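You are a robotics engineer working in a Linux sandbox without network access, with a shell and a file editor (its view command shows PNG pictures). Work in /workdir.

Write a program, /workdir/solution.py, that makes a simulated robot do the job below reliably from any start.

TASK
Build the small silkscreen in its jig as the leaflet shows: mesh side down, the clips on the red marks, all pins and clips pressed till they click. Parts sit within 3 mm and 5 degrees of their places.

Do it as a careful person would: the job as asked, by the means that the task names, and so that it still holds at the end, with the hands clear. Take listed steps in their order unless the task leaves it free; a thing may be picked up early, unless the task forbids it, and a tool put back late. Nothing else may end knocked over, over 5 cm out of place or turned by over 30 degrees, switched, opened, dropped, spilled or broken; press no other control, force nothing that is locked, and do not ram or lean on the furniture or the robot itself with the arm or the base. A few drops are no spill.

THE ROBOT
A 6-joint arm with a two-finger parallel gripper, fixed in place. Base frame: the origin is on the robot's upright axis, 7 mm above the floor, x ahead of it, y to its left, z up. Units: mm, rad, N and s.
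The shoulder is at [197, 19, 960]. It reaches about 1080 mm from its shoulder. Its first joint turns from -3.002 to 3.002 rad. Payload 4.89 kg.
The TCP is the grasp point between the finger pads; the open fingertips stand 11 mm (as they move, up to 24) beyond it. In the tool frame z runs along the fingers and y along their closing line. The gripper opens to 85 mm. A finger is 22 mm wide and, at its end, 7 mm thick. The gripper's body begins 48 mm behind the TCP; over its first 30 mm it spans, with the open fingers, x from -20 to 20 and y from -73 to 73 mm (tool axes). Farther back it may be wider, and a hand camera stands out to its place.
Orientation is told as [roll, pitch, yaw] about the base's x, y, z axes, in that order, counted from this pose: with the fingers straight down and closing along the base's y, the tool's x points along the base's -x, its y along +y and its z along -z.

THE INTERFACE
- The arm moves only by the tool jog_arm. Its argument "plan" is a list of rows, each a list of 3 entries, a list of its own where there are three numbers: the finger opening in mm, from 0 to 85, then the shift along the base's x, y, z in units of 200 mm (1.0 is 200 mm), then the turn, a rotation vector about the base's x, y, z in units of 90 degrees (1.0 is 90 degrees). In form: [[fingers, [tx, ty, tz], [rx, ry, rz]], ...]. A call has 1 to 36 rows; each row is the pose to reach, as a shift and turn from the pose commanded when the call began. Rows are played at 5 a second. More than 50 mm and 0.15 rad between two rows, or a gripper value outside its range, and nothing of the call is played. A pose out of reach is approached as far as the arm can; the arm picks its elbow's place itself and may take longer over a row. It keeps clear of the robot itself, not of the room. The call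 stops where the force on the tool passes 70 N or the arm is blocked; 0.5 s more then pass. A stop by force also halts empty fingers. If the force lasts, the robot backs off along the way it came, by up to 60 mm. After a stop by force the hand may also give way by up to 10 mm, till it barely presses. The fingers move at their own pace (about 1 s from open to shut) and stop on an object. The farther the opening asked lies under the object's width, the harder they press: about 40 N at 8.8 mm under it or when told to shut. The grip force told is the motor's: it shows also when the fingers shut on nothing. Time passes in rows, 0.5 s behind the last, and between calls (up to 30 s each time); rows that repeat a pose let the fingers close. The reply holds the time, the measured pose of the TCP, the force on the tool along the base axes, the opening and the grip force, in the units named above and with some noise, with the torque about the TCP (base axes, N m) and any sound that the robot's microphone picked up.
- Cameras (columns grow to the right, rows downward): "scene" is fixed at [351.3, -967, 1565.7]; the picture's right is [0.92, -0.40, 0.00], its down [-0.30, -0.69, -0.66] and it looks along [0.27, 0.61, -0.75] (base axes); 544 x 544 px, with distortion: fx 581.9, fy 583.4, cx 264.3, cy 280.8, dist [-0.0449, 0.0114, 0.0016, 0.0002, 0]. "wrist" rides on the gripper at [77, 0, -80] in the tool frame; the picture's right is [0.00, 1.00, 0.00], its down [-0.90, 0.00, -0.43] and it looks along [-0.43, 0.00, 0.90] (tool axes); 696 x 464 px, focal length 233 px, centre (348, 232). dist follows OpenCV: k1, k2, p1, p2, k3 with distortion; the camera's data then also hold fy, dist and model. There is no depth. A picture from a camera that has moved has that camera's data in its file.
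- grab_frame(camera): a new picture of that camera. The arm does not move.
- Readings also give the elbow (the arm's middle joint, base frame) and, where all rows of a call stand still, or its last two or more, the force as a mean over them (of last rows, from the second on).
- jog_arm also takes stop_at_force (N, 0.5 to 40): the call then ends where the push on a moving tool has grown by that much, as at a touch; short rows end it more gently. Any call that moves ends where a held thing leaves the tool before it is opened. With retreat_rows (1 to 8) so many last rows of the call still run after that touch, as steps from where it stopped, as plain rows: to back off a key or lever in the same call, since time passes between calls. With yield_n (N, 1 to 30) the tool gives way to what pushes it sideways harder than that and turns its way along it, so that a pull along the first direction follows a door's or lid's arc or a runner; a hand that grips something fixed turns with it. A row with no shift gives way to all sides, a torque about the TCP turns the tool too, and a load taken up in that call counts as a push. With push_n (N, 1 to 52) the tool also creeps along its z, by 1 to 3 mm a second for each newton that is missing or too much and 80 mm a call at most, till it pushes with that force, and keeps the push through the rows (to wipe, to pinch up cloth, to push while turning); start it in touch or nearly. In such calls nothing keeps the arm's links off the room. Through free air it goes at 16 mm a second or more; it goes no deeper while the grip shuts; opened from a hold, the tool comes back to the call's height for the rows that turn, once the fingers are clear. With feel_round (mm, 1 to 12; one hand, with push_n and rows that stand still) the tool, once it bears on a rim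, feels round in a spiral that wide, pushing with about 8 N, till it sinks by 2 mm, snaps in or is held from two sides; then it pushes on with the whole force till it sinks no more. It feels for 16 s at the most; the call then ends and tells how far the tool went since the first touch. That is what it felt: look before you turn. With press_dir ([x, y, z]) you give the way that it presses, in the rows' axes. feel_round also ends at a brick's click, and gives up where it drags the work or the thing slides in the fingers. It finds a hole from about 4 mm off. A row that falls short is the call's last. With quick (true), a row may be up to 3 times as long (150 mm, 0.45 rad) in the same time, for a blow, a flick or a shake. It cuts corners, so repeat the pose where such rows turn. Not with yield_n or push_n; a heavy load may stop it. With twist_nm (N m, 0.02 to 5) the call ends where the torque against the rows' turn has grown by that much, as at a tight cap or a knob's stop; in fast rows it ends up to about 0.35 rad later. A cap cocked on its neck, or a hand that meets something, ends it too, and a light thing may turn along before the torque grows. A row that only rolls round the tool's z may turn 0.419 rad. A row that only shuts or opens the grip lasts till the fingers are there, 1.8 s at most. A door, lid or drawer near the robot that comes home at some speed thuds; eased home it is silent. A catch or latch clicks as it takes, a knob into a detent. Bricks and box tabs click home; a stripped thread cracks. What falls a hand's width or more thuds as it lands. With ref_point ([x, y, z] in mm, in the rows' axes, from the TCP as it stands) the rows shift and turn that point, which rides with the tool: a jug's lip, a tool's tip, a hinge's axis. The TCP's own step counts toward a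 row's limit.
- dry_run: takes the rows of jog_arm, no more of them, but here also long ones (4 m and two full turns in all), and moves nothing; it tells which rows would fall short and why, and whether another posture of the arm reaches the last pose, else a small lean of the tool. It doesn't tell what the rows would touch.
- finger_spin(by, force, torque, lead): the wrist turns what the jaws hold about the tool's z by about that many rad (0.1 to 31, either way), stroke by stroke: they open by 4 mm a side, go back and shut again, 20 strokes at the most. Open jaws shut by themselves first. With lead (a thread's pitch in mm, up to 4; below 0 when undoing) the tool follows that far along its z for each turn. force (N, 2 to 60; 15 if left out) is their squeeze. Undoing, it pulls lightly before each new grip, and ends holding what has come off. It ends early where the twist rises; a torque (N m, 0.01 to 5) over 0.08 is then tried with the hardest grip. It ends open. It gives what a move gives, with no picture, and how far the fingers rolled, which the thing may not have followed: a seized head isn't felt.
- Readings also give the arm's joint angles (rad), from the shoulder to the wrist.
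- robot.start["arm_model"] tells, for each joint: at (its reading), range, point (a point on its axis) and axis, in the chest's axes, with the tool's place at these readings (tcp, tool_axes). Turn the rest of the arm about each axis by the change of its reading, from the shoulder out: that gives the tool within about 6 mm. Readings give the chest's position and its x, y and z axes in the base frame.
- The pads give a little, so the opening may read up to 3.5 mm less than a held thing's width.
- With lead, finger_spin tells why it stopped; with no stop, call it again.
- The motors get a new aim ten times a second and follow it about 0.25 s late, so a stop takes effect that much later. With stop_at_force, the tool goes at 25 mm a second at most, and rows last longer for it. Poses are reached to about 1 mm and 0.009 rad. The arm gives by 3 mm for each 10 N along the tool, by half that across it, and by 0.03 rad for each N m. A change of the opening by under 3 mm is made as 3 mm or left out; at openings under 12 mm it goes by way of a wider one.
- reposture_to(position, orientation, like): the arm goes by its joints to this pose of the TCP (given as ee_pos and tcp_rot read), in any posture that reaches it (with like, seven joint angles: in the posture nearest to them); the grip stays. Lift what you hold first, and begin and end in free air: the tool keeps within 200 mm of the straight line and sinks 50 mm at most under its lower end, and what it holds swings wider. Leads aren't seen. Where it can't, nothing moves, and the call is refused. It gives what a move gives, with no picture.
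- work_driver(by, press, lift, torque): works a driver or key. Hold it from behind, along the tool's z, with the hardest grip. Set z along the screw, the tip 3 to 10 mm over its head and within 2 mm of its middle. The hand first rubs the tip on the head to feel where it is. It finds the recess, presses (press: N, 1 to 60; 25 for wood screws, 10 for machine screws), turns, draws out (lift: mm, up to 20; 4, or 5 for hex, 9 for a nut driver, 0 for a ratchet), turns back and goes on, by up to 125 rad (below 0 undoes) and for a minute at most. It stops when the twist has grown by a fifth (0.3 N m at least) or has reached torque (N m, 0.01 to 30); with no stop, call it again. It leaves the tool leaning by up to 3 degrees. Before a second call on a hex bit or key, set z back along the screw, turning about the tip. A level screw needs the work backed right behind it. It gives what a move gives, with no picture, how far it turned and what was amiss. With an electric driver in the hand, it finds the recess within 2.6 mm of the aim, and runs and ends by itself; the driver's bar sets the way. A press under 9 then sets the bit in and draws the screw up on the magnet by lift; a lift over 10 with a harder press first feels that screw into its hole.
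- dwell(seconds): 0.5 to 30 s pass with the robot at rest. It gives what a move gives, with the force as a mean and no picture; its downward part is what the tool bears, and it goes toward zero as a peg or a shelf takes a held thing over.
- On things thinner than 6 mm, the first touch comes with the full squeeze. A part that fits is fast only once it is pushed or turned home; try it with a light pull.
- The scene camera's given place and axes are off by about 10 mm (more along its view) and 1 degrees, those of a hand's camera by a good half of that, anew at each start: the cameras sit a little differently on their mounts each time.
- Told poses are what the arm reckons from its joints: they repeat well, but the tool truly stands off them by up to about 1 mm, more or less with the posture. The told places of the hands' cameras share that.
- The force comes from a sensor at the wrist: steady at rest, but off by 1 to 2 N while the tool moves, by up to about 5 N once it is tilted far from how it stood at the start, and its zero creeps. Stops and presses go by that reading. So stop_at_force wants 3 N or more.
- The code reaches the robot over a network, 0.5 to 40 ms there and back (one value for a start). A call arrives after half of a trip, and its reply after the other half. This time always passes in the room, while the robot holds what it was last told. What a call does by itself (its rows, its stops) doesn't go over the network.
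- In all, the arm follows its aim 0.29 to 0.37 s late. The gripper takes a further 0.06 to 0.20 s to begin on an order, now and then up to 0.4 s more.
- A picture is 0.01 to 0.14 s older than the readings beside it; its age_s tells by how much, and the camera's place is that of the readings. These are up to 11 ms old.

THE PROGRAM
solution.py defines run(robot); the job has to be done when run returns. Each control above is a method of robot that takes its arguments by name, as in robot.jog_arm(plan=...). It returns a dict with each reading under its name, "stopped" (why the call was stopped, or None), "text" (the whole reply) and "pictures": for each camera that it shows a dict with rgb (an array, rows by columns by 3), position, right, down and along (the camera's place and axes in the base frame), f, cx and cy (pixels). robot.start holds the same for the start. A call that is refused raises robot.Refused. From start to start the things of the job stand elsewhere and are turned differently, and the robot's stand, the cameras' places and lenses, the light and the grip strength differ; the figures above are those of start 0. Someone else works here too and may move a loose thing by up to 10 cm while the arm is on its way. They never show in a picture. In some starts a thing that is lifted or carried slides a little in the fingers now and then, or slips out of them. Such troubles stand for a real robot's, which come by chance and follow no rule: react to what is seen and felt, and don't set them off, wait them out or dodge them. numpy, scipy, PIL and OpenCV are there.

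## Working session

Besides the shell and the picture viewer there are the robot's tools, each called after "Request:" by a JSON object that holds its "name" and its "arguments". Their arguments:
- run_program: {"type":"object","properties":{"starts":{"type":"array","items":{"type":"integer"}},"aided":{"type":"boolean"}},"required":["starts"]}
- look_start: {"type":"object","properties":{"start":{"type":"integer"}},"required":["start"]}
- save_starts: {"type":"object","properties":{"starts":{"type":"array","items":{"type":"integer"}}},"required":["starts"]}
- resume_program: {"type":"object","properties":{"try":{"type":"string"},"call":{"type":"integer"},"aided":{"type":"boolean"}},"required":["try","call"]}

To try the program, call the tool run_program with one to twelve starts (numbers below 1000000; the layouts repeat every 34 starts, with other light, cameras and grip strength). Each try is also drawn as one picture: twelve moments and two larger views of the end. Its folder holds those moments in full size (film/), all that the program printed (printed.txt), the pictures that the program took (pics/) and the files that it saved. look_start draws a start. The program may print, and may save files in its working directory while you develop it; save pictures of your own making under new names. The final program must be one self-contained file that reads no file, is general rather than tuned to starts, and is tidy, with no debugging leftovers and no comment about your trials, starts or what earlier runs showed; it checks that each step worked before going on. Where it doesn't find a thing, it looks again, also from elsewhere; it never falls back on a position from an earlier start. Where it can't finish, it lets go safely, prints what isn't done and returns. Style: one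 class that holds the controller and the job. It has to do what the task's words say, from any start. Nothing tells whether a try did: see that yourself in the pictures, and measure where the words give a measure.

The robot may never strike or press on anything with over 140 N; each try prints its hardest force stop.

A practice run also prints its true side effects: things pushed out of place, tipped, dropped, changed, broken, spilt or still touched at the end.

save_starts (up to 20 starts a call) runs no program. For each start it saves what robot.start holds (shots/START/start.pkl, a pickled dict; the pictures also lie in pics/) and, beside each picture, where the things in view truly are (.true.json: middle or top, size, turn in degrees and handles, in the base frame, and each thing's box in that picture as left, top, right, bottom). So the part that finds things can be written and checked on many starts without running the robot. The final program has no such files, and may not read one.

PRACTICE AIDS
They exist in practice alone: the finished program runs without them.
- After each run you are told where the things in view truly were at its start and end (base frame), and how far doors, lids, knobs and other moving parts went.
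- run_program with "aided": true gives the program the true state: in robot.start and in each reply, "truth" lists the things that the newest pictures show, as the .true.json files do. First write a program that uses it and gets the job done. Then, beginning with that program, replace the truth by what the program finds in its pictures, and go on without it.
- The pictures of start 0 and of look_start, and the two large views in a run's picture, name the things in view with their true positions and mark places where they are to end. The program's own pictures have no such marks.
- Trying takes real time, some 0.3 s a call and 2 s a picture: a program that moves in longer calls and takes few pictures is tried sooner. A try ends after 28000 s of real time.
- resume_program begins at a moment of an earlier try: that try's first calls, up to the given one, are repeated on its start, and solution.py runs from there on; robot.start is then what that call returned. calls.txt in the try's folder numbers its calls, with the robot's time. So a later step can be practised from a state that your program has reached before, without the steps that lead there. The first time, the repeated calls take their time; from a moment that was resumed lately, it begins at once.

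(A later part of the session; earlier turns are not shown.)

```bash
cd /workdir && cat src/a_head.py src/b_shapes.py src/c_arm.py
```

```text
"""Builds the small silkscreen in its jig: long bars, short bars, pins, mesh panel, clips.

Units are mm, rad and N. Poses are 4 x 4 matrices in the robot's base frame. The jig's frame
has its origin in the middle of the board's top, x along the long bars and y away from the robot.
Parts are found and measured by fitting their edges to the hand camera's pictures.
"""
import itertools
from types import SimpleNamespace

import cv2
import numpy as np
from scipy.spatial.transform import Rotation

X, Y, Z = np.eye(3)
SIGNS = (1, -1)
CORNERS = list(itertools.product(SIGNS, SIGNS))
DOWN = np.diag([-1.0, 1.0, -1.0])
NO_BOXES = np.zeros((0, 5, 3))

BENCH_GUESS = 738.0
BOARD, RACK_HEIGHT, BAR_HEIGHT, CLIP_HEIGHT, HEAD_HEIGHT = 9.0, 16.0, 20.0, 14.7, 11.0
RACK_AT = (-10.0, -165.0)
PAD_GIVE = 0.3
FULL_STRETCH = 806.0
HOVER = 40.0
SURVEY = [(-100, 40), (-300, 40), (-200, -95), (-300, -210), (-100, -210), (0, -95),
          (100, -210), (290, -210), (200, -95), (290, 40), (100, 40)]

# How high over its place a part is let go, and how much higher it may stop and still have entered.
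LET_GO = {"long bar": 0.0, "short bar": 0.0, "pin": 7.0, "panel": 10.0, "clip": 1.0}
ENTERED = {"long bar": 7.0, "short bar": 7.0, "pin": 8.5, "panel": 4.0, "clip": 5.0}

# The ratings from which a part counts as found, and as worth a closer look.
SURE = {"long bar": 0.55, "short bar": 0.55, "pin": 0.35, "panel": 0.5, "clip": 0.5}
LIKELY = {"long bar": 0.35, "short bar": 0.35, "pin": 0.15, "panel": 0.3, "clip": 0.25}
# Heights over the bench at which a part may come to lie.
LEVELS = (0.0, 5.0, 9.0, 15.0, 20.0, 29.0)


# ---- Poses and boxes ----

def rot(vector):
    return cv2.Rodrigues(np.asarray(vector, float))[0]


def rotvec(matrix):
    return Rotation.from_matrix(matrix[:3, :3]).as_rotvec()


def pose(position=(0, 0, 0), turn=(0, 0, 0)):
    """A pose from a position and a rotation vector or matrix."""
    out = np.eye(4)
    out[:3, :3] = turn if np.ndim(turn) == 2 else rot(turn)
    out[:3, 3] = position
    return out


def inverse(frame):
    return pose(-frame[:3, :3].T @ frame[:3, 3], frame[:3, :3].T)


def apply(frame, points):
    return np.asarray(points, float) @ frame[:3, :3].T + frame[:3, 3]


def shifted(frame, shift):
    return pose(frame[:3, 3] + shift, frame[:3, :3])


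def nudged(frame, twist):
    """The pose shifted by twist[:3] and turned about its own origin by twist[3:]."""
    return pose(frame[:3, 3] + twist[:3], rot(twist[3:]) @ frame[:3, :3])


def difference(frame, reference):
    """The twist that nudges reference into frame."""
    return np.r_[frame[:3, 3] - reference[:3, 3], rotvec(frame @ inverse(reference))]


def heading(frame, axis=0):
    return np.arctan2(frame[1, axis], frame[0, axis])


def wrap(angle):
    return (angle + np.pi) % (2 * np.pi) - np.pi


def unit(vectors):
    return vectors / np.maximum(np.linalg.norm(vectors, axis=-1, keepdims=True), 1e-9)


def norm(vector):
    return float(np.linalg.norm(vector))


def box(x, y, z):
    """A box from three ranges. Its rows are the three axes, the middle and the half sizes."""
    low, high = np.array([x, y, z], float).T
    return np.vstack([np.eye(3), (low + high) / 2, abs(high - low) / 2])


def beam(start, end, across, half):
    along = unit(end - start)
    return np.array([along, across, np.cross(along, across), (start + end) / 2,
                     [norm(end - start) / 2, half, half]])


def moved(frame, boxes):
    out = np.array(boxes, float)
    out[:, :4] = out[:, :4] @ frame[:3, :3].T
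    out[:, 3] += frame[:3, 3]
    return out


def corners_of(boxes, margin=0.0):
    signs = np.array(list(itertools.product(SIGNS, repeat=3)))
    return boxes[:, None, 3] + (signs * (boxes[:, None, 4] + margin)) @ boxes[:, :3]


def gaps(boxes, others, far=30.0):
    """For each box its distance from the nearest of the others; below 0 where they overlap."""
    offset = others[None, :, 3] - boxes[:, None, 3]
    outside = np.maximum(abs(np.einsum("ijk,jak->ija", offset, others[:, :3])) - others[:, 4], 0)
    rough = np.linalg.norm(outside, axis=2) - np.linalg.norm(boxes[:, 4], axis=1)[:, None]
    i, j = np.nonzero(rough < far)
    out = np.full(len(boxes), far)
    if len(i):
        a, b = boxes[i], others[j]
        mixed = unit(np.cross(a[:, :3, None], b[:, None, :3] + 1e-7)).reshape(-1, 9, 3)
        axes = np.concatenate([a[:, :3], b[:, :3], mixed], axis=1)
        span = sum(abs(axes @ c[:, :3].transpose(0, 2, 1)) @ c[:, 4, :, None] for c in (a, b))
        np.minimum.at(out, i, (abs(axes @ offset[i, j, :, None]) - span).max(axis=(1, 2)))
    return out


def hidden(eye, points, boxes, slack=0.4):
    """Which of the points lie behind or inside one of the boxes, seen from the eye."""
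    if len(boxes) == 0 or len(points) == 0:
        return np.zeros(len(points), bool)
    start = np.einsum("bak,bk->ba", boxes[:, :3], eye - boxes[:, 3])
    way = ((points - eye) @ boxes[:, :3].reshape(-1, 3).T).reshape(len(points), -1, 3) + 1e-9
    middle, half = -start / way, (boxes[:, 4] - slack) / abs(way)
    enter, leave = (middle - half).max(axis=2), (middle + half).min(axis=2)
    return ((enter < leave) & (enter < 1) & (enter > 0)).any(axis=1)


# ---- Shapes: boxes for their bulk, and edge samples of (point, tangent, face normal) ----

def line(start, end, normal):
    start, end = np.array(start, float), np.array(end, float)
    length, along = norm(end - start), unit(end - start)
    count = int(np.clip(length / 3.5, 1, 18))
    steps = np.linspace(2.0, length - 2.0, count) if count > 1 else [length / 2]
    return [(start + step * along, along, normal) for step in steps]


def face(corners, normal):
    return sum((line(a, b, normal) for a, b in zip(corners, corners[1:] + corners[:1])), [])


def rectangle(half_x, half_y, z, normal=Z):
    return face([(half_x, half_y, z), (-half_x, half_y, z), (-half_x, -half_y, z), (half_x, -half_y, z)], normal)


def ring(x, y, z, radius, normal=Z):
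    spokes = [rot(Z * angle) @ X for angle in np.arange(12) * np.pi / 6]
    return [((x, y, z) + radius * spoke, np.cross(Z, spoke), normal) for spoke in spokes]


def prism(right_side, half):
    """The edges of a profile in x and z, given by its right side from below, drawn out along y."""
    profile = right_side + [(-x, z) for x, z in right_side[::-1]]
    edges = sum((face([(x, s * half, z) for x, z in profile], s * Y) for s in SIGNS), [])
    for (a, b), (c, d) in zip(profile, profile[1:] + profile[:1]):
        edges += face([(a, half, b), (c, half, d), (c, -half, d), (a, -half, b)], unit(np.array([d - b, 0.0, a - c])))
    return edges


def shape(boxes, edges):
    return SimpleNamespace(boxes=np.array(boxes), edges=np.array(edges, float))


def jig_shape():
    boxes, edges = [box((-122, 122), (-97, 97), (-BOARD, 0))], rectangle(122, 97, 0)
    for s, t in CORNERS:
        boxes += [box((s * 75.2, s * 117.8), (t * 80.9, t * 92.9), (0, 9)),
                  box((s * 105.8, s * 117.8), (t * 50.4, t * 92.9), (0, 9))]
        edges += ring(s * 55, t * 89, 0.3, 3.7)
        edges += line((s * 75.2, t * 80.9, 0), (s * 105.8, t * 80.9, 0), -t * Y)
        edges += line((s * 105.8, t * 50.4, 0), (s * 105.8, t * 80.9, 0), -s * X)
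        edges += line((s * 75.2, t * 80.9, 0), (s * 75.2, t * 92.9, 0), -s * X)
        edges += line((s * 105.8, t * 50.4, 0), (s * 117.8, t * 50.4, 0), -t * Y)
    return shape(boxes, edges)


def rack_shape():
    holes = sum((ring(x, 0, RACK_HEIGHT, 4.1) for x in (-66, -22, 22, 66)), [])
    return shape([box((-90, 90), (-16, 16), (0, RACK_HEIGHT))], rectangle(90, 16, RACK_HEIGHT) + holes)


def bar_shape(length, shoulder, lap):
    """A bar with half laps at both ends; lap is the range of heights that they keep."""
    low, high = (length, shoulder) if lap[0] == 0 else (shoulder, length)
    edges = prism([(low, 0), (low, 10), (high, 10), (high, BAR_HEIGHT)], 11)
    for s in SIGNS:
        edges += ring(s * (length - 11), 0, lap[0], 4.1, -Z) + ring(s * (length - 11), 0, lap[1], 4.1)
    return shape([box((-shoulder, shoulder), (-11, 11), (0, BAR_HEIGHT)), box((-length, length), (-11, 11), lap)], edges)


def panel_shape():
    boxes = [box((-82.2, 82.2), (-57.2, 57.2), (0, 1.5))]
    edges = rectangle(82.2, 57.2, BAR_HEIGHT) + rectangle(76.1, 51.1, BAR_HEIGHT)
    for s in SIGNS:
        boxes += [box((-82.2, 82.2), (s * 51.1, s * 57.2), (0, BAR_HEIGHT)),
                  box((s * 76.1, s * 82.2), (-57.2, 57.2), (0, BAR_HEIGHT))]
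    for (s, t), x in itertools.product(CORNERS, (28, 52)):
        edges += line((s * x, t * 51.1, BAR_HEIGHT), (s * x, t * 57.2, BAR_HEIGHT), Z) * 2
    return shape(boxes, edges)


def clip_shape():
    boxes = [box((-18.1, 18.1), (-12, 12), (12.2, CLIP_HEIGHT))]
    boxes += [box((s * 14.9, s * 18.1), (-12, 12), (0, CLIP_HEIGHT)) for s in SIGNS]
    return shape(boxes, prism([(14.9, 12.2), (14.9, 0), (18.1, 0), (18.1, CLIP_HEIGHT)], 12))


def pin_shape():
    rings = [(z, 8) for z in (11, 8, 5.5, 3, 0)] + [(11, 4)] + [(z, 4) for z in (-3, -6, -9, -12, -15)] + [(-18, 2.3)]
    return shape([box((-7.5, 7.5), (-7.5, 7.5), (0, HEAD_HEIGHT)), box((-3.5, 3.5), (-3.5, 3.5), (-18, 0))],
                 sum((ring(0, 0, z, radius) for z, radius in rings), []))


def pin_outline(eye):
    """A pin's outline seen from the eye, both in the pin's frame, whose origin is under the head."""
    toward = unit(eye * (1, 1, 0) + 1e-6)
    side, slope = np.cross(Z, toward), eye[2] / (norm(eye[:2]) + 1e-6)
    covered = 6.9 * abs(slope) + (slope > 0)
    edges = []
    for s in SIGNS:
        edges += [(s * 8 * side + z * Z, Z) for z in (1.5, 3.5, 5.5, 7.5, 9.5)]
        edges += [(s * 4 * side - z * Z, Z) for z in np.arange(2.0, 15.0, 2.0) if z > covered or slope < 0]
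        edges += [(s * 3.15 * side - 16.5 * Z, unit(s * 1.7 * side + 3 * Z))] if slope < 2 else []
    far = -toward if slope > 0 else toward
    arcs = [(HEAD_HEIGHT, 8, far, np.linspace(-1.25, 1.25, 9)), (0, 8, -far, np.linspace(-1.25, 1.25, 9))]
    for z, radius, middle, angles in arcs + ([(-18, 2.3, -far, (-0.7, 0, 0.7))] if slope < 2 else []):
        for angle in angles:
            spoke = np.cos(angle) * middle + np.sin(angle) * side
            if z != 0 or slope > 0 or abs(angle) > 0.55:
                edges.append((radius * spoke + z * Z, (-spoke[1], spoke[0], 0)))
    return np.array([(point, tangent, unit(eye)) for point, tangent in edges])


SHAPES = {"jig": jig_shape(), "rack": rack_shape(), "long bar": bar_shape(105, 82.6, (0, 10)),
          "short bar": bar_shape(80, 57.6, (10, 20)), "panel": panel_shape(), "clip": clip_shape(), "pin": pin_shape()}


# The parts' places in the jig's frame, in the leaflet's order.
PLACES = {"long bar": [pose((0, s * 69, 0)) for s in SIGNS],
          "short bar": [pose((s * 94, 0, 0), Z * np.pi / 2) for s in SIGNS],
          "pin": [pose((s * 94, t * 69, BAR_HEIGHT)) for s, t in CORNERS],
          "panel": [pose()],
          "clip": [pose((s * 40, t * 65.6, 22.5 - CLIP_HEIGHT), Z * np.pi / 2) for s, t in CORNERS]}


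def thing(kind, place):
    return SimpleNamespace(kind=kind, pose=place, slot=None, askew=False, fetched=0)


def bulk(things):
    return np.concatenate([NO_BOXES] + [moved(item.pose, SHAPES[item.kind].boxes) for item in things])


def leaflet_box(foot, half=212):
    """A leaflet that leans back from the x axis of foot, with its stand behind it."""
    return moved(foot @ pose(turn=-0.44 * X), [box((-half, half), (0, 110), (0, 300))])[0]


# ---- The hand and the arm ----

def fingertip(opening):
    """How far the fingertips stand beyond the TCP."""
    return np.sqrt(57.5 ** 2 - (opening / 2 - 5.7) ** 2) - 33


def hand_boxes(opening):
    """The hand in the tool's frame; the first two boxes are the finger pads."""
    tip, y = fingertip(opening), opening / 2
    boxes = [box((-11, 11), (s * y, s * (y + 7.5)), (tip - 38, tip)) for s in SIGNS]
    for s in SIGNS:
        boxes += [box((-9, 9), (s * y, s * (y + 11)), (tip - 38, tip - 9)),
                  box((-9, 9), (s * y, s * (y + 19)), (tip - 45, tip - 18)),
                  box((-14, 14), (s * (y + 2), s * (y + 32)), (tip - 58, tip - 33)),
                  box((-20, 20), (s * (y * 0.5 + 5), s * (y * 0.3 + 61)), (-92, tip - 55))]
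    return np.array(boxes + [box((-38, 38), (-40, 40), (-300, -72)), box((38, 100), (-22, 22), (-112, -70)),
                             box((-70, -38), (-20, 20), (-128, -82))])


def posture(tool):
    """The arm's posture for a tool pose, with the elbow and the wrist up."""
    axis = tool[:3, 2]
    wrist = tool[:3, 3] - 242 * axis - (60, 0, 960)
    swing = np.arctan2(wrist[1], wrist[0]) - np.arcsin(134 / max(norm(wrist[:2]), 135))
    ahead, left = np.array([[np.cos(swing), np.sin(swing), 0], [-np.sin(swing), np.cos(swing), 0]])
    out = unit(np.cross(axis, left))
    end = wrist - 100 * out
    stretch = np.hypot(end @ ahead, end[2])
    roll = np.arctan2(out @ tool[:3, 1], -out @ tool[:3, 0])
    return SimpleNamespace(swing=swing, roll=roll, stretch=stretch, ahead=ahead, left=left, out=out, end=end,
                           feasible=280 < stretch < FULL_STRETCH and abs(roll) < 2.95 and abs(swing) < 2.9)


def arm_boxes(tool):
    """The wrist joints and the forearm in the base frame."""
    arm = posture(tool)
    spread = np.arccos(np.clip((425 ** 2 + arm.stretch ** 2 - 392 ** 2) / (2 * 425 * arm.stretch), -1, 1))
    rise = np.arctan2(arm.end[2], arm.end @ arm.ahead) + spread
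    end = arm.end + (60, 0, 960)
    elbow = 425 * (np.cos(rise) * arm.ahead + np.sin(rise) * Z) + (60, 0, 960)
    return np.array([beam(end - 55 * arm.out, end + 100 * arm.out, arm.left, 38),
                     beam(end - 185 * arm.left, end, arm.out, 42),
                     beam(end - 134 * arm.left, elbow, arm.left, 42)])


def lean_and_yaw(tool):
    """A tool's lean from straight down as a rotation vector, and its yaw within the wrist's range."""
    axis = np.cross(-Z, tool[:3, 2])
    lean = unit(axis) * np.arctan2(norm(axis), -tool[2, 2])
    arm = posture(tool)
    middle = arm.swing - arm.roll
    return lean, middle + wrap(heading(rot(-lean) @ tool[:3, :3] @ DOWN) - middle)


def tool_pose(position, yaw, lean=(0, 0, 0)):
    """A tool pose; with no lean the fingers point down and the camera lies opposite to yaw."""
    return pose(position, rot(lean) @ rot(Z * yaw) @ DOWN)


def outward(point):
    """The rotation vector that leans a tool's fingers away from the robot by 1 rad."""
    return np.cross(unit((point - 60 * X) * (1, 1, 0)), Z)


def backed(tool, distance):
    """The tool drawn upward along the faces of its pads."""
    return shifted(tool, distance * unit(Z - tool[2, 1] * tool[:3, 1]))


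def between(start, goal, step=47.0, turn=0.14):
    """Poses in even steps from start to goal, turning the way that the wrist's range allows."""
    (lean, yaw), (last_lean, last_yaw) = lean_and_yaw(start), lean_and_yaw(goal)
    shift, tilt, spin = goal[:3, 3] - start[:3, 3], last_lean - lean, last_yaw - yaw
    count = int(max(norm(shift) / step, np.hypot(norm(tilt) + 0.6 * abs(spin) * min(norm(tilt), 0.5), spin) / turn)) + 1
    return [tool_pose(start[:3, 3] + shift * k, yaw + spin * k, lean + tilt * k) for k in np.arange(1, count + 1) / count]
```

```bash
cd /workdir && cat src/f_grasp.py src/k_motion.py src/l_look.py
```

```text
# ---- Grasps ----

def pinches(item):
    """Where a part can be pinched: point and closing line in its frame, width, the pads' depth under the point, cost."""
    if item.kind == "pin":
        up = item.pose[2, :3]
        depth = 8 * norm(up[:2]) + 5.5 * abs(up[2]) - 1.6
        lines = [rot(Z * angle) @ X for angle in np.arange(6) * np.pi / 6] if abs(up[2]) > 0.9 else [unit(np.cross(up, Z))]
        return [(6.5 * Z, line, 16.0, depth + up[2] - less, less / 2) for line in lines for less in (0, 2)]
    if item.kind == "clip":
        return [(7.5 * Z, line, width, depth, 5.5 - depth) for line, width in ((X, 36.2), (Y, 24.0)) for depth in (5.0, 1.0)]
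    if item.kind == "panel":
        return [(np.array([x, s * 54.15, 16]), Y, 6.1, 5.0, abs(x) / 40) for s in SIGNS for x in (0, -16, 16, -32, 32)] \
            + [(np.array([s * 79.15, y, 16]), X, 6.1, 5.0, 1 + abs(y) / 20) for s in SIGNS for y in (0, -16, 16)]
    return [(np.array([x, 0, 10]), Y, 22.0, depth, abs(x) / 40 + (6 - depth) / 6) for x in (0, -14, 14, -28, 28, -42, 42) for depth in (6.0, -2.0)]


def grasps(item):
    """The ways to take a part as it lies, each with the tool's pose in the part's frame."""
    found = []
    leans = np.arange(-0.84, 0.85, 0.12) if item.kind == "pin" or item.pose[2, 2] < 0.7 else (0.0, 0.2, -0.2, 0.4, -0.4, 0.6, -0.6)
    for (point, line, width, depth, cost), lean, flip in itertools.product(pinches(item), leans, SIGNS):
        line = flip * item.pose[:3, :3] @ line
        if abs(line[2]) < 0.5:
            along = rot(line * lean) @ unit(line * line[2] - Z)
            axes = np.c_[np.cross(line, along), line, along]
            sine, cosine = abs(np.sin(lean)), np.cos(lean)
            aside = np.clip(11 - (depth - 5 * cosine) / max(sine, 1e-6), 0, 6) * (lean != 0)
            inside = (depth - (11 - aside) * sine) / cosine
            spot = np.array([-np.sign(axes[2, 0]) * aside, 0, fingertip(width) - inside])
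            tool = pose(apply(item.pose, point) - axes @ spot, axes)
            found.append(SimpleNamespace(tool=inverse(item.pose) @ tool, width=width, exact=True, cost=cost + (item.kind == "pin" and axes[:, 0] @ item.pose[:3, 2] > 0)))
    return found


def rough_grasps(item):
    """Pinches from any side that hold a part well enough to fetch it out of a tight or far spot."""
    points, found = apply(item.pose, SHAPES[item.kind].edges[:, 0]), []
    middle, ground = points.mean(axis=0), points[:, 2].min()
    leans = [lean for lean in np.arange(0, 1.0, 0.14) if posture(tool_pose(middle + 20 * Z, 0, lean * outward(middle))).stretch < FULL_STRETCH]
    for yaw, lean, aside, lift in itertools.product(np.arange(24) * np.pi / 12, leans[:4], range(-15, 16, 3), (1.6, 5.0)):
        tool = tool_pose(middle, yaw, lean * outward(middle))
        local = (points - middle) @ tool[:3, :3]
        between_pads = local[abs(local[:, 0] - aside) < 12, 1]
        if len(between_pads) < 10 or np.ptp(between_pads) > 50:
            continue
        width, centre = np.ptp(between_pads), (between_pads.min() + between_pads.max()) / 2
        lowest = apply(tool, [(aside + s * 11, centre + t * (width / 2 + 12), fingertip(width)) for s, t in CORNERS])[:, 2].min()
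        shift = np.array([aside, centre, (ground + lift - lowest) / tool[2, 2]])
        local = local - shift
        margin = np.minimum(11 - abs(local[:, 0]), fingertip(width) + 1 - local[:, 2])
        left, right = ((margin > 2.5) & (s * local[:, 1] > width / 2 - 0.7) for s in SIGNS)
        if left.any() and right.any():
            skew = np.linalg.norm(local[left, None, ::2] - local[right, ::2], axis=2).min() / width
            if skew < 0.4:
                cost = 1.0 + 4 * skew + max(0.0, 5 - min(margin[left].max(), margin[right].max())) / 2
                found.append(SimpleNamespace(tool=inverse(item.pose) @ tool @ pose(shift), width=width, exact=False, cost=cost))
    return found


def twins(kind, place):
    """The poses in which a part looks the same as at place."""
    return [place @ pose(turn=Z * angle) for angle in np.linspace(0, 2 * np.pi, 24 if kind == "pin" else 2, endpoint=False)]


class Trouble(Exception):
    """A step didn't work out."""


class Builder:
    """The controller and the job."""

    def __init__(self, robot):
        self.robot, self.clicks = robot, 0
        self.read(robot.start)
        self.aim, self.opening = self.tool, 85.0
        self.mount = np.eye(4)
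        self.jig = self.rack = self.board = self.held = self.grip = None
        self.leaflets, self.loose, self.built, self.doubted = [], [], [], []
        self.chance = np.random.default_rng(0)
        self.setbacks = 0

    # ---- Moving ----

    def read(self, reply):
        self.reply = reply
        self.tool = pose(reply["ee_pos"], Rotation.from_euler("xyz", reply["tcp_rot"]).as_matrix() @ DOWN)
        self.force = np.array(reply.get("mean force", reply["wrist_force"]), float)
        self.width = reply["width"]
        self.listen(reply)

    def listen(self, reply):
        self.clicks += "snap" in reply.get("text", "").partition("heard")[2]
        return reply

    def play(self, poses, **options):
        """Runs through the poses, one a row. False if the arm was stopped or fell short."""
        while poses:
            turns = np.cumsum([norm(rotvec(b @ inverse(a))) for a, b in zip([self.aim] + poses, poses[:36])])
            count = int((turns < 2.9).sum())
            twists = [difference(row, self.aim) for row in poses[:count]]
            plan = [[float(self.opening), (twist[:3] / 200).tolist(), (twist[3:] / (np.pi / 2)).tolist()] for twist in twists]
            self.read(self.robot.jog_arm(plan=plan, **options))
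            self.aim, poses = poses[count - 1], poses[count:]
            off = difference(self.tool, self.aim)
            if self.reply["stopped"] or "yield_n" in options or (norm(off[:3]) > 12 + norm(self.force) and not poses):
                self.aim = self.tool
                return False
        return True

    def go(self, *goals, step=47.0, **options):
        """Moves straight from goal to goal and comes to rest."""
        poses = [row for a, b in zip((self.aim,) + goals, goals) for row in between(a, b, step)]
        arrived = self.play(poses + poses[-1:], **options)
        if arrived and norm(self.force) < 2.5:
            off, slack = difference(self.tool, self.aim), np.repeat([0.75, 0.0065], 3)
            self.aim = nudged(self.aim, off - np.clip(off, -slack, slack))
        return arrived

    def set_fingers(self, opening):
        self.opening = opening
        self.play([self.aim] * 2)

    def at_jig(self, x, y, z=0.0, yaw=0.0):
        return self.jig.pose @ pose((x, y, z), Z * yaw)

    def bench(self):
        return self.jig.pose[2, 3] - BOARD

    def things(self, *without):
        return [item for item in [self.jig, self.rack] + self.loose + self.built if all(item is not other for other in without)]

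    def vacancies(self, kind):
        """The numbers of the places that still wait for a part of this kind."""
        return [slot for slot in range(len(PLACES[kind])) if not any((item.kind, item.slot) == (kind, slot) for item in self.built)]

    def obstacles(self, *without):
        """Boxes for all that stands in the way, but for the things named; the last one is the bench."""
        table = moved(self.jig.pose, [box((-2000, 2000), (-340, 900), (-300, -BOARD))])
        return np.concatenate([bulk(self.things(*without)), self.leaflets, table])

    def room(self, tool, obstacles, load=True):
        """How far arm, hand and what it holds stay from the obstacles; very low if out of reach."""
        if not posture(tool).feasible:
            return -100.0
        boxes = [moved(tool, hand_boxes(max(self.opening, self.width))), arm_boxes(tool)]
        if self.held and load:
            boxes.append(moved(tool @ self.grip, SHAPES[self.held.kind].boxes))
        return gaps(np.concatenate(boxes), obstacles).min()

    def travel(self, goal, opening=None):
        """Goes to a pose in free air by the lowest way that keeps clear of everything."""
        obstacles, start = self.obstacles(), self.aim
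        obstacles[-1, 3] += 10 * Z
        self.opening = self.opening if opening is None else opening
        need = min(14.0, self.room(start, obstacles) - 1.5, self.room(goal, obstacles) - 1.5)
        front = self.at_jig(0, -130)[:3, 3]

        def raised(tool, height, inward):
            return shifted(tool, height * Z + inward * unit((front - tool[:3, 3]) * (1, 1, 0)))

        ways = [[goal]] + [[raised(start, *lift), raised(goal, *lift), goal]
                           for lift in ((25, 0), (50, 15), (90, 40), (60, 120), (140, 90))]
        halfway = tool_pose(front + 190 * Z, (lean_and_yaw(start)[1] + lean_and_yaw(goal)[1]) / 2)
        ways += [[raised(start, *lift), halfway, raised(goal, *lift), goal] for lift in ((40, 10), (90, 60))]
        best = (-np.inf, None)
        for way in ways:
            room = min(self.room(row, obstacles) for a, b in zip([start] + way, way) for row in between(a, b, 25.0))
            best = max(best, (room, way), key=lambda entry: entry[0])
            if room >= need:
                break
        if best[0] < min(need, 2.0):
            raise Trouble("no free way")
        if not self.go(*best[1]):
            raise Trouble("stopped on the way")

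    # ---- Looking ----

    def snap(self):
        picture = self.listen(self.robot.grab_frame(camera="wrist"))["pictures"]["wrist"]
        return make_view(picture, self.tool, self.width, self.mount)

    def look_at(self, point, distance, yaws, lean=np.zeros(3), slant=0.14):
        """Takes a picture of a point, leaning outward as far as the reach asks for."""
        obstacles, now = self.obstacles(), lean_and_yaw(self.aim)[1]
        for extra in np.arange(0, 1.0, 0.14):
            tools = [tool_pose(point, yaw, lean + extra * outward(point)) @ pose((slant * distance - 76, 0, 80 - distance)) for yaw in yaws]
            tools = [tool for tool in tools if self.room(tool, obstacles) > 15]
            if tools:
                self.travel(min(tools, key=lambda tool: abs(lean_and_yaw(tool)[1] - now)))
                return self.snap()
        return None

    def settle_on(self, place):
        """Takes a rough place for the jig, and until they are seen, usual places for rack and leaflets."""
        self.jig = thing("jig", place)
        self.rack = thing("rack", self.at_jig(*RACK_AT, -BOARD))
        self.leaflets = [leaflet_box(self.at_jig(0, 130, -BOARD), 900)]

    def find_jig(self):
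        """Spots the jig with the scene camera and pins it down with the hand's camera."""
        picture, home = self.robot.start["pictures"]["scene"], self.aim
        for swing in (0.7, -0.7, 1.3, -1.3, 0.0):
            score, place = spot_jig(make_view(picture), (BENCH_GUESS + 15) * Z, 1100, 4.0)
            if score > 0.1:
                self.settle_on(shifted(place, -5 * Z))
                view = self.look_at(self.at_jig(0, -15)[:3, 3], 290, [heading(place) + np.pi / 2])
                found = view and max((spot_jig(view, place[:3, 3] + rise * Z, 220, 2.5) for rise in (-14, 0, 14)), key=lambda entry: entry[0])
                if found and found[0] > 0.05:
                    self.jig.pose = shifted(found[1], -8 * Z)
                    fit(self.jig, [view], (8, 8, 15, 0.015, 0.015, 0.05), (9, 8, 6, 5, 4, 3, 2, 1.5))
                    if support(self.jig, [view]) > 0.45:
                        self.settle_on(pose(self.jig.pose[:3, 3], Z * heading(self.jig.pose)))
                        return view
                self.travel(home)
            aside = pose(60 * X) @ pose(turn=Z * swing) @ pose(-60 * X) @ shifted(home, 60 * Z)
            if posture(aside).feasible:
                self.go(aside, stop_at_force=15)
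            picture = self.robot.grab_frame(camera="scene")["pictures"]["scene"]
        raise Trouble("the jig was not found")

    def adjust(self, views, radii, height_spread):
        """Fits the jig's place and the camera's seat on the hand together."""
        spread = np.array([20, 20, height_spread, 1e-5, 1e-5, 0.1, 6, 6, 12, 0.015, 0.015, 0.015])
        start = self.jig.pose
        for radius in radii:
            matrix, vector = map(sum, zip(*[evidence(view, self.jig, radius, bulk(self.loose)) for view in views]))
            gone = np.r_[difference(self.jig.pose, start), difference(self.mount, np.eye(4))]
            change = np.linalg.solve(matrix + np.diag(spread ** -2), vector - gone * spread ** -2)
            self.jig.pose, self.mount = nudged(self.jig.pose, change[:6]), self.mount @ pose(change[6:9], change[9:])
            for view in views:
                view.camera = view.told @ self.mount

    def calibrate(self, first):
        """Learns the camera's seat from views of the jig all round, and the jig's height by touch."""
        views = [first]
        for turn, distance, lean in ((0.8, 200, 0.0), (2.2, 180, 0.0), (-0.8, 190, 0.3), (-2.2, 170, 0.0)):
            yaw = posture(first.tool).swing + turn
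            view = self.look_at(self.at_jig(0, -10)[:3, 3], distance, [yaw], lean * self.jig.pose[:3, 0])
            if view:
                views.append(view)
                self.adjust(views, (14, 12, 9, 7, 5, 3, 2)[len(views) > 2:], 20)
        for x in (0, -55, 55):
            touch = tool_pose(self.at_jig(x, -30, fingertip(0) - PAD_GIVE)[:3, 3], lean_and_yaw(self.aim)[1])
            self.travel(shifted(touch, 30 * Z), 0.0)
            self.set_fingers(0.0)
            touched = not self.go(shifted(touch, -20 * Z), step=4.0, stop_at_force=4)
            rise = self.tool[2, 3] - touch[2, 3]
            self.go(shifted(self.aim, 50 * Z))
            if touched and abs(rise) < 12:
                self.jig.pose = shifted(self.jig.pose, rise * Z)
                self.mount = shifted(self.mount, rise * first.told[2, :3])
                for view in views:
                    view.camera = view.told @ self.mount
                self.adjust(views, (4, 3, 2, 1.5, 1.5), 0.01)
                if support(self.jig, views) > 0.45:
                    self.settle_on(self.jig.pose)
                    return views
        raise Trouble("the jig could not be measured")

    def survey(self, spots, distance=270):
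        """Pictures of the bench from above some spots, given in the jig's frame."""
        self.opening = 85.0
        yaw = heading(self.jig.pose) + np.pi / 2
        views = [self.look_at(self.at_jig(x, y, -BOARD)[:3, 3], distance, [yaw]) for x, y in spots]
        return [view for view in views if view]
```

```bash
cd /workdir && cat src/n_job.py
```

```text
    # ---- Planning ----

    def strain(self, tool, width, obstacles):
        """The cost of having the hand at a pose round something of that width, and the opening that fits there."""
        lean = 1 + tool[2, 2]
        arm = lean < 0.55 and posture(tool)
        if not (arm and arm.feasible and posture(shifted(tool, HOVER * Z)).feasible) or gaps(arm_boxes(tool), obstacles).min() < 10:
            return np.inf, width
        best = (np.inf, width)
        for spare in (16, 10, 6):
            boxes = moved(tool, np.concatenate([hand_boxes(width)[:2], hand_boxes(width + spare)]))
            free = gaps(boxes, obstacles) - np.repeat([0, 1, 5], [4, 8, 3])
            if free.min() > 0.6:
                near = min(free[4:].min(), gaps(boxes[:4], obstacles[:-1]).min())
                best = min(best, ((16 - spare) / 12 + max(0.0, 4 - near) ** 2 / 6, width + spare))
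                if near > 3:
                    break
        return best[0] + lean + 12 * lean ** 2 + max(0.0, abs(arm.roll) - 2.4) + max(0.0, arm.stretch - 780) / 30, best[1]

    def plan(self, item, options, goals):
        """The cheapest of some grasps of a part with which it can be let go at one of the goals."""
        obstacles, best = self.obstacles(item), SimpleNamespace(cost=np.inf)
        for grasp in options:
            cost, grasp.opening = self.strain(item.pose @ grasp.tool, grasp.width, obstacles)
            grasp.cost += cost + self.chance.uniform(0, min(self.setbacks, 4) / 2)
        for grasp, goal in itertools.product(sorted(options, key=lambda grasp: grasp.cost), goals):
            if grasp.cost + goal.cost < best.cost - 0.05:
                cost, release = self.strain(goal.pose @ grasp.tool, grasp.width, obstacles)
                if grasp.cost + goal.cost + cost < best.cost:
                    best = SimpleNamespace(cost=grasp.cost + goal.cost + cost, grasp=grasp, goal=goal, release=release)
        return best

    def place_of(self, kind, slot):
        """Where a part belongs, going by the parts that it has to fit."""
        place = self.jig.pose @ PLACES[kind][slot]
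        bars = [bar for bar in self.built if bar.kind.endswith("bar")]
        if kind == "pin":
            holes = [apply(bar.pose, (x, 0, BAR_HEIGHT)) for bar in bars if bar.kind == "short bar" for x in (-69, 69)]
            return shifted(place, (min(holes, key=lambda hole: norm(hole - place[:3, 3])) - place[:3, 3]) * (1, 1, 0))
        if kind.endswith("bar"):
            return shifted(place, 0.45 * unit(place[:3, 3] - self.jig.pose[:3, 3]))
        return self.frame() @ PLACES[kind][slot]

    def frame(self):
        """The jig's frame, shifted and turned to where the four bars lie in it."""
        bars = [bar for bar in self.built if bar.kind.endswith("bar")]
        offsets = [apply(inverse(self.jig.pose), bar.pose[:3, 3]) - PLACES[bar.kind][bar.slot][:3, 3] for bar in bars]
        turns = [wrap(2 * (heading(bar.pose) - heading(self.jig.pose @ PLACES[bar.kind][bar.slot]))) / 2 for bar in bars]
        return self.at_jig(*np.mean(offsets, axis=0)[:2], 0.0, np.mean(turns))

    def goals(self, kind):
        return [SimpleNamespace(pose=shifted(twin, LET_GO[kind] * Z), slot=slot, lift=0.0, cost=0.0)
                for slot in self.vacancies(kind) for twin in twins(kind, self.place_of(kind, slot))]

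    def clearings(self, item):
        """Free spots of the bench with a heading, where a part would be easy to take, each with a cost."""
        size, obstacles = np.linalg.norm(SHAPES[item.kind].edges[:, 0, :2], axis=1).max(), self.obstacles(item)
        grid = np.array([(x, y, -BOARD) for x in range(-280, 281, 15) for y in range(-195, 61, 15) if y - size > -230])
        spots, found = apply(self.jig.pose, grid), []
        free = gaps(np.array([beam(spot, spot + 2 * Z, X, 1) for spot in spots]), obstacles[:-1], size + 50) - size
        worth = free - abs(np.linalg.norm(spots[:, :2], axis=1) - 650) / 15 + np.minimum(grid[:, 1] + 150, 0) / 3
        reach_in = [tool_pose((16, 0, 27), yaw, 0.84 * Y * (item.kind == "pin")) for yaw in (0, np.pi)]
        for _ in range(4):
            spot, lack = spots[worth.argmax()], (50 - worth.max()) / 20
            worth -= 100 * (np.linalg.norm(spots - spot, axis=1) < 70)
            for turn in (0, 0.6, -0.6, 1.2, -1.2):
                frame = pose(spot, Z * (np.arctan2(-spot[1], -spot[0]) + turn))
                costs = [min(self.strain(frame @ pose(turn=Z * roll) @ tool, 16.0, obstacles)[0] + k for k, tool in enumerate(reach_in))
                         for roll in (-0.35, 0, 0.35)]
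                found.append((lack + abs(turn) / 4 + np.minimum(costs, 8).mean(), frame))
        found.sort(key=lambda entry: entry[0])
        return [(cost - found[0][0], frame) for cost, frame in found[:8]]

    def stages(self, item):
        """Poses in a clearing in which to lay a part down: the right way up, nearer to that, or as it lies."""
        pin, lowest = item.kind == "pin", apply(item.pose, SHAPES[item.kind].edges[:, 0])[:, 2].min()
        rests = [twin for rest in RESTS[item.kind] + [resting("pin", PIN_TILTS[1] * Y)] * pin for twin in twins(item.kind, rest)
                 if twin[2, 2] > max(item.pose[2, 2] - 0.5, -0.5) and (not pin or abs(twin[2, 1]) < 0.01 or item.pose[2, 2] < -0.9)]
        rests.append(pose((0, 0, item.pose[2, 3] - lowest), rot(-Z * heading(item.pose, 2 * pin)) @ item.pose[:3, :3]))
        return [SimpleNamespace(pose=shifted(frame, lift * Z) @ rest, slot=None, lift=lift,
                                cost=cost + lift / 3 + 5 * max(0, round(1 - pin - rest[2, 2])))
                for cost, frame in self.clearings(item) for lift in (1, 4, 7) for rest in rests]

    def detour(self, item):
        stages = self.stages(item)
        way = self.plan(item, grasps(item), stages)
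        if way.cost > 2.5:
            way = min(way, self.plan(item, rough_grasps(item), stages), key=lambda option: option.cost)
        way.cost += 5.0
        return way

    def choose(self, item):
        """The best way for a part: straight to a place, or to a spot where it can be taken better."""
        way = self.plan(item, grasps(item), self.goals(item.kind))
        return way if way.cost < 6.0 + 3 * item.fetched else min(way, self.detour(item), key=lambda option: option.cost)
```

```bash
cd /workdir && cat src/o_job.py
```

```text
    # ---- Taking and placing ----

    def close_ups(self, item):
        """Two pictures of a part from opposite sides, or from wherever it can be seen."""
        pin, views = item.kind == "pin", []
        middle, side = apply(item.pose, (0, 0, 0 if pin else 10)), heading(item.pose, 2 * pin) + np.pi / 2
        side += np.pi * (abs(wrap(side - lean_and_yaw(self.aim)[1])) > np.pi / 2)
        self.opening = 85.0
        for extra, turn in itertools.product((0, 60), (0, 1, 0.75, 0.25, -0.75, -0.25, 0.5, -0.5)):
            if len(views) < 2:
                distance = extra + (140 if pin or item.kind == "clip" else 190)
                views += filter(None, [self.look_at(middle, distance, [side + np.pi * turn], slant=0.42 if pin else 0.14)])
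        return views

    def inspect(self, item):
        """Measures a loose part from close by, and looks round for it if it isn't there."""
        for _ in range(3):
            spot, views = item.pose[:3, 3], self.close_ups(item)
            self.loose = [other for other in self.loose if other is not item]
            if not views:
                break
            settle(item, views, bulk(self.things()), self.board, 6)
            log("inspect", item.kind, [v.n for v in views], "merit %.2f" % item.merit, "tilt %.1f" % np.degrees(np.arccos(item.pose[2, 2])), apply(inverse(self.jig.pose), item.pose[:3, 3]), true(self, item))
            if item.merit < SURE[item.kind] + 0.1:
                x, y, _ = apply(inverse(self.jig.pose), spot)
                best = max([item] + self.guesses(item.kind, plan_area(views, (x, y), (140, 140)), True), key=lambda other: other.merit)
                settle(best, views, bulk(self.things()), self.board, 3)
                item.pose, item.merit, item.askew = best.pose, best.merit, best.askew
                log("  round", "merit %.2f" % item.merit, "tilt %.1f" % np.degrees(np.arccos(item.pose[2, 2])), apply(inverse(self.jig.pose), item.pose[:3, 3]), true(self, item))
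            if item.merit < max(LIKELY[item.kind], SURE[item.kind] * 0.9 ** (self.setbacks + 1)):
                break
            self.loose.append(item)
            if norm(item.pose[:3, 3] - spot) < 15:
                if item.kind == "pin":
                    tilt = np.arccos(item.pose[2, 2])
                    tilt = next((usual for usual in PIN_TILTS[:2] if abs(tilt - usual) < 0.12), tilt)
                    item.pose = pose(item.pose[:3, 3], Z * heading(item.pose, 2)) @ pose(turn=tilt * Y)
                return
        self.doubted.append(spot)
        raise Trouble(f"a {item.kind} isn't where it was")

    def take(self, item, grasp):
        """Picks a part up after a last look at it."""
        self.travel(backed(item.pose @ grasp.tool, HOVER), grasp.opening)
        view, blockers, before = self.snap(), bulk(self.things(item)), item.pose
        fit(item, [view], (1.0, 1.0, 0.2, 0.003, 0.003, 0.02), (3, 2, 1.5), blockers)
        log("  hover", view.n, difference(item.pose, before)[:3], "support %.2f" % support(item, [view], blockers))
        if support(item, [view], blockers) < 0.8 * LIKELY[item.kind]:
            raise Trouble(f"a {item.kind} was moved")
        tool = item.pose @ grasp.tool
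        self.go(backed(tool, 22))
        self.go(tool, step=6.0, stop_at_force=6)
        short = self.tool[2, 3] - tool[2, 3]
        if short > 2.0:
            raise Trouble(f"the fingers met something beside a {item.kind}")
        grip, nominal = inverse(self.tool) @ item.pose, inverse(grasp.tool)
        self.set_fingers(0.0)
        log("  shut", "short %.1f" % short, self.width, self.reply["gripper_force"])
        if self.width < 3.0 or (grasp.exact and abs(self.width - grasp.width) > 2.5):
            self.set_fingers(grasp.opening)
            raise Trouble(f"the fingers missed a {item.kind}")
        self.grip = nudged(nominal, difference(grip, nominal) * (1, 0, 1, 0, 1, 0))
        self.held, item.grasp, item.source = item, grasp, self.aim
        self.loose = [other for other in self.loose if other is not item]
        self.go(shifted(self.aim, 26 * Z))
        self.check_hold()

    def holding(self):
        return self.held is not None and self.width > 3.0

    def check_hold(self):
        if not self.holding():
            raise Trouble(f"a {self.held.kind} slipped out")
        if self.held.grasp.exact and abs(self.width - self.held.grasp.width) > 2.5:
            raise Trouble(f"a {self.held.kind} has turned in the fingers")

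    def follow_slide(self):
        """Looks whether the held part has slid in the fingers. A small part's slide shows only across the line of sight."""
        view, small, tries = self.snap(), self.held.kind in ("pin", "clip"), []
        held, line = self.tool @ self.grip, self.tool[:3, 1]
        sight = unit(held[:3, 3] - view.camera[:3, 3])
        across = unit(np.cross(line, sight))
        for slide, turn in ((0, 0), (4, 0), (2, 0.2), (2, -0.2), (8, 0)):
            other = thing(self.held.kind, nudged(held, np.r_[-slide * Z, turn * line]))
            fit(other, [view], (2.0, 0.3, 0.1 if small else 2.0, 0.01, 0.1, 0.01), (7, 5, 4, 3, 2, 1.5, 1.5), axes=np.c_[across, line, np.cross(across, line)])
            tries.append((support(other, [view]) + 0.08 * (slide == 0), other.pose))
        sure, seen = max(tries, key=lambda entry: entry[0])
        slid = difference(seen, held)
        if small:
            way = -Z if abs(across[2]) > 0.6 else across
            slid[:3] = way * (slid[:3] @ across) / (way @ across)
        slid = np.r_[slid[:3] - line * (slid[:3] @ line), line * (slid[3:] @ line)]
        self.held.pose = held
        log("  in hand", view.n, slid[:3], "%.2f" % (slid[3:] @ line), "sure %.2f" % sure, "w %.1f" % self.width, true(self, self.held))
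        if sure > SURE[self.held.kind] and (norm(slid[:3]) > 1.6 or norm(slid[3:]) > (0.12 if small else 0.02)):
            self.grip = inverse(self.tool) @ nudged(held, slid)
            log("  SLID")

    def let_go(self, opening):
        self.held = None
        self.set_fingers(opening)
        self.go(backed(self.aim, HOVER))

    def lower(self, goal, offset):
        """Lowers the held part gently to its goal, a pin giving way to its hole; tells how far short it stopped."""
        tool = shifted(goal.pose, offset) @ inverse(self.grip)
        self.go(shifted(tool, 15 * Z))
        if self.held.kind == "pin" and goal.slot is not None:
            self.go(shifted(tool, 8 * Z), step=2.0, stop_at_force=6)
            for force in (8, 14, 20):
                if 1.5 < self.tool[2, 3] - tool[2, 3] < (10.0 if force == 8 else ENTERED["pin"]):
                    self.go(shifted(self.aim, (tool[2, 3] - 1 - self.aim[2, 3]) * Z), step=1.0, stop_at_force=force, yield_n=1.5)
                    log("    yield", force, difference(self.tool, tool)[:3], bool(self.reply["stopped"]))
        else:
            self.go(shifted(tool, -(1.0 + goal.lift) * Z), step=3.0, stop_at_force=4 if goal.slot is None else 8)
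        return self.tool[2, 3] - tool[2, 3]

    def put(self, way):
        """Brings the held part to its goal, trying close beside where it doesn't enter, and lets go."""
        item, goal = self.held, way.goal
        self.travel(shifted(goal.pose, 24 * Z) @ inverse(self.grip))
        self.check_hold()
        if item.grasp.exact:
            self.follow_slide()
        along = unit((goal.pose @ inverse(self.grip))[:3, 1 if item.kind == "clip" else 0] * (1, 1, 0))
        step = 2.2 if item.kind == "pin" else 1.1
        for ahead, aside in ((0, 0), (1, 0), (-1, 0), (0, 1), (0, -1), (2, 0), (-2, 0), (3, 0), *CORNERS):
            short = self.lower(goal, step * (ahead * along + aside * np.cross(Z, along)))
            log("  put", (ahead, aside), "short %.1f" % short, self.force, heard(self))
            self.check_hold()
            if short < ENTERED[item.kind] or goal.slot is None:
                item.pose = self.tool @ self.grip
                return self.let_go(way.release)
            self.go(shifted(self.aim, 8 * Z))
        raise Trouble(f"a {item.kind} didn't go in")

    def press(self, point, force):
        """Presses on a point with the shut fingertips, harder step by step, till it clicks or bears the force."""
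        obstacles, now = self.obstacles(), lean_and_yaw(self.aim)[1]
        tools = [tool_pose(point + (fingertip(0) - PAD_GIVE) * Z, heading(self.jig.pose) + turn) for turn in np.arange(4) * np.pi / 2]
        tool = min(tools, key=lambda tool: self.strain(shifted(tool, 6 * Z), 0.0, obstacles)[0] + abs(lean_and_yaw(tool)[1] - now) / 4)
        self.travel(shifted(tool, 22 * Z), 0.0)
        self.set_fingers(0.0)
        idle, clicks = self.force[2], self.clicks
        self.go(shifted(tool, -4 * Z), step=4.0, stop_at_force=4)
        height = self.tool[2, 3] - tool[2, 3]
        for _ in range(12):
            lack = force - (self.force[2] - idle)
            if self.clicks > clicks or lack < 0 or self.tool[2, 3] < tool[2, 3] - 3:
                break
            self.go(shifted(self.aim, -np.clip(lack / 3, 2, 6) * Z), step=2.0)
        log("  press", "%.0f N" % (self.force[2] - idle), "touch %.1f" % height, "end", difference(self.tool, tool)[:3], "snap" * (self.clicks > clicks))
        self.go(shifted(tool, 22 * Z), step=15.0)

    def seated(self, item):
        """Measures a bar or the panel in the jig; true if it lies flat in its place."""
        place = min(twins(item.kind, self.jig.pose @ PLACES[item.kind][item.slot]), key=lambda twin: norm(rotvec(twin @ inverse(item.pose))))
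        views, blockers, half = self.close_ups(item), bulk(self.things(item)), SHAPES[item.kind].boxes[0, 4]
        corners = [(s * half[0], t * half[1] * (item.kind == "panel"), 10) for s, t in CORNERS]
        tries = [thing(item.kind, shifted(place, lift * Z)) for lift in (0, 5, 10)]
        for other in tries:
            fit(other, views, (2, 2, 4, 0.06, 0.06, 0.03), (7, 5, 4, 3, 2, 1.5), blockers)
            other.merit = support(other, views, blockers)
        best = max(tries, key=lambda other: other.merit)
        off = apply(best.pose, corners) - apply(place, corners)
        log("  sits", [v.n for v in views], apply(inverse(self.jig.pose), best.pose[:3, 3]), off[:, 2], "support %.2f" % best.merit)
        item.pose, item.high = best.pose, apply(best.pose, np.array(corners)[off[:, 2] > off[:, 2].max() - 2].mean(axis=0) * (0.85, 0.92, 2))
        return best.merit > 0.4 and abs(off[:, 2]).max() < 2.0 and abs(off[:, :2]).max() < 3.0

    def click(self, item, clicks):
        """Presses a pin or a clip till it has clicked."""
        top = apply(item.pose, (0, 0, HEAD_HEIGHT if item.kind == "pin" else CLIP_HEIGHT))
        inward = -np.sign(PLACES[item.kind][item.slot][1, 3]) * self.jig.pose[:3, 1]
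        for offset in (0, 0) if item.kind == "pin" else (3, 10, -8):
            if self.clicks == clicks:
                self.press(top + offset * inward, 55)
        return self.clicks > clicks

    def add(self, kind):
        """Brings one part of a kind to its place, or at least to a spot from where it can get there."""
        items = sorted((item for item in self.loose if item.kind == kind), key=lambda item: -item.merit)
        for item in items:
            self.inspect(item)
            way = self.choose(item)
            if way.cost < np.inf:
                break
        else:
            raise Trouble(f"no {kind} can be taken")
        log("  way cost %.1f slot" % way.cost, way.goal.slot, "lean %.0f/%.0f" % tuple(np.degrees(np.arccos(-(p @ way.grasp.tool)[2, 2])) for p in (item.pose, way.goal.pose)), "cam", "low" if way.grasp.tool[2, 0] > 0 else "high", way.grasp.opening, way.release, "" if way.grasp.exact else "ROUGH")
        self.take(item, way.grasp)
        clicks = self.clicks
        self.put(way)
        item.slot, item.askew = way.goal.slot, False
        if item.slot is None:
            item.pose = shifted(way.goal.pose, -way.goal.lift * Z)
            item.merit, item.fetched = 1.0, item.fetched + 1
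            return self.loose.append(item)
        self.built.append(item)
        if kind in ("pin", "clip"):
            item.pose = shifted(way.goal.pose, -LET_GO[kind] * Z)
            done = self.click(item, clicks)
        else:
            done = self.seated(item)
            if not done:
                self.press(item.high, 10)
                done = self.seated(item)
        if not done:
            self.built.pop()
            raise Trouble(f"a {kind} doesn't sit in its place")
        if kind == "pin" and not self.vacancies(kind):
            for bar in self.built[:4]:
                self.seated(bar)

    def back_off(self):
        """Lifts the hand clear, and lays back what it still holds."""
        self.go(shifted(self.aim, 30 * Z), stop_at_force=20)
        if self.holding():
            self.travel(shifted(self.held.source, 30 * Z))
            self.go(self.held.source, step=4.0, stop_at_force=5)
            self.let_go(self.held.grasp.opening)
        self.held = None

    def build(self):
        self.first_look()
        for kind in PLACES:
            self.setbacks = 0
            while self.vacancies(kind):
                try:
                    self.add(kind)
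                except Trouble as trouble:
                    log("TROUBLE", trouble, self.reply["stopped"], heard(self), apply(inverse(self.jig.pose), self.tool[:3, 3]))
                    self.setbacks += 1
                    self.back_off()
                    if self.setbacks > 6:
                        raise
                    self.look_again()
        self.go(shifted(self.aim, 100 * Z))
        log("DONE")


def run(robot):
    builder = Builder(robot)
    try:
        builder.build()
    except Trouble as trouble:
        log("GAVE UP", trouble)
        print("Not done:", trouble)
```

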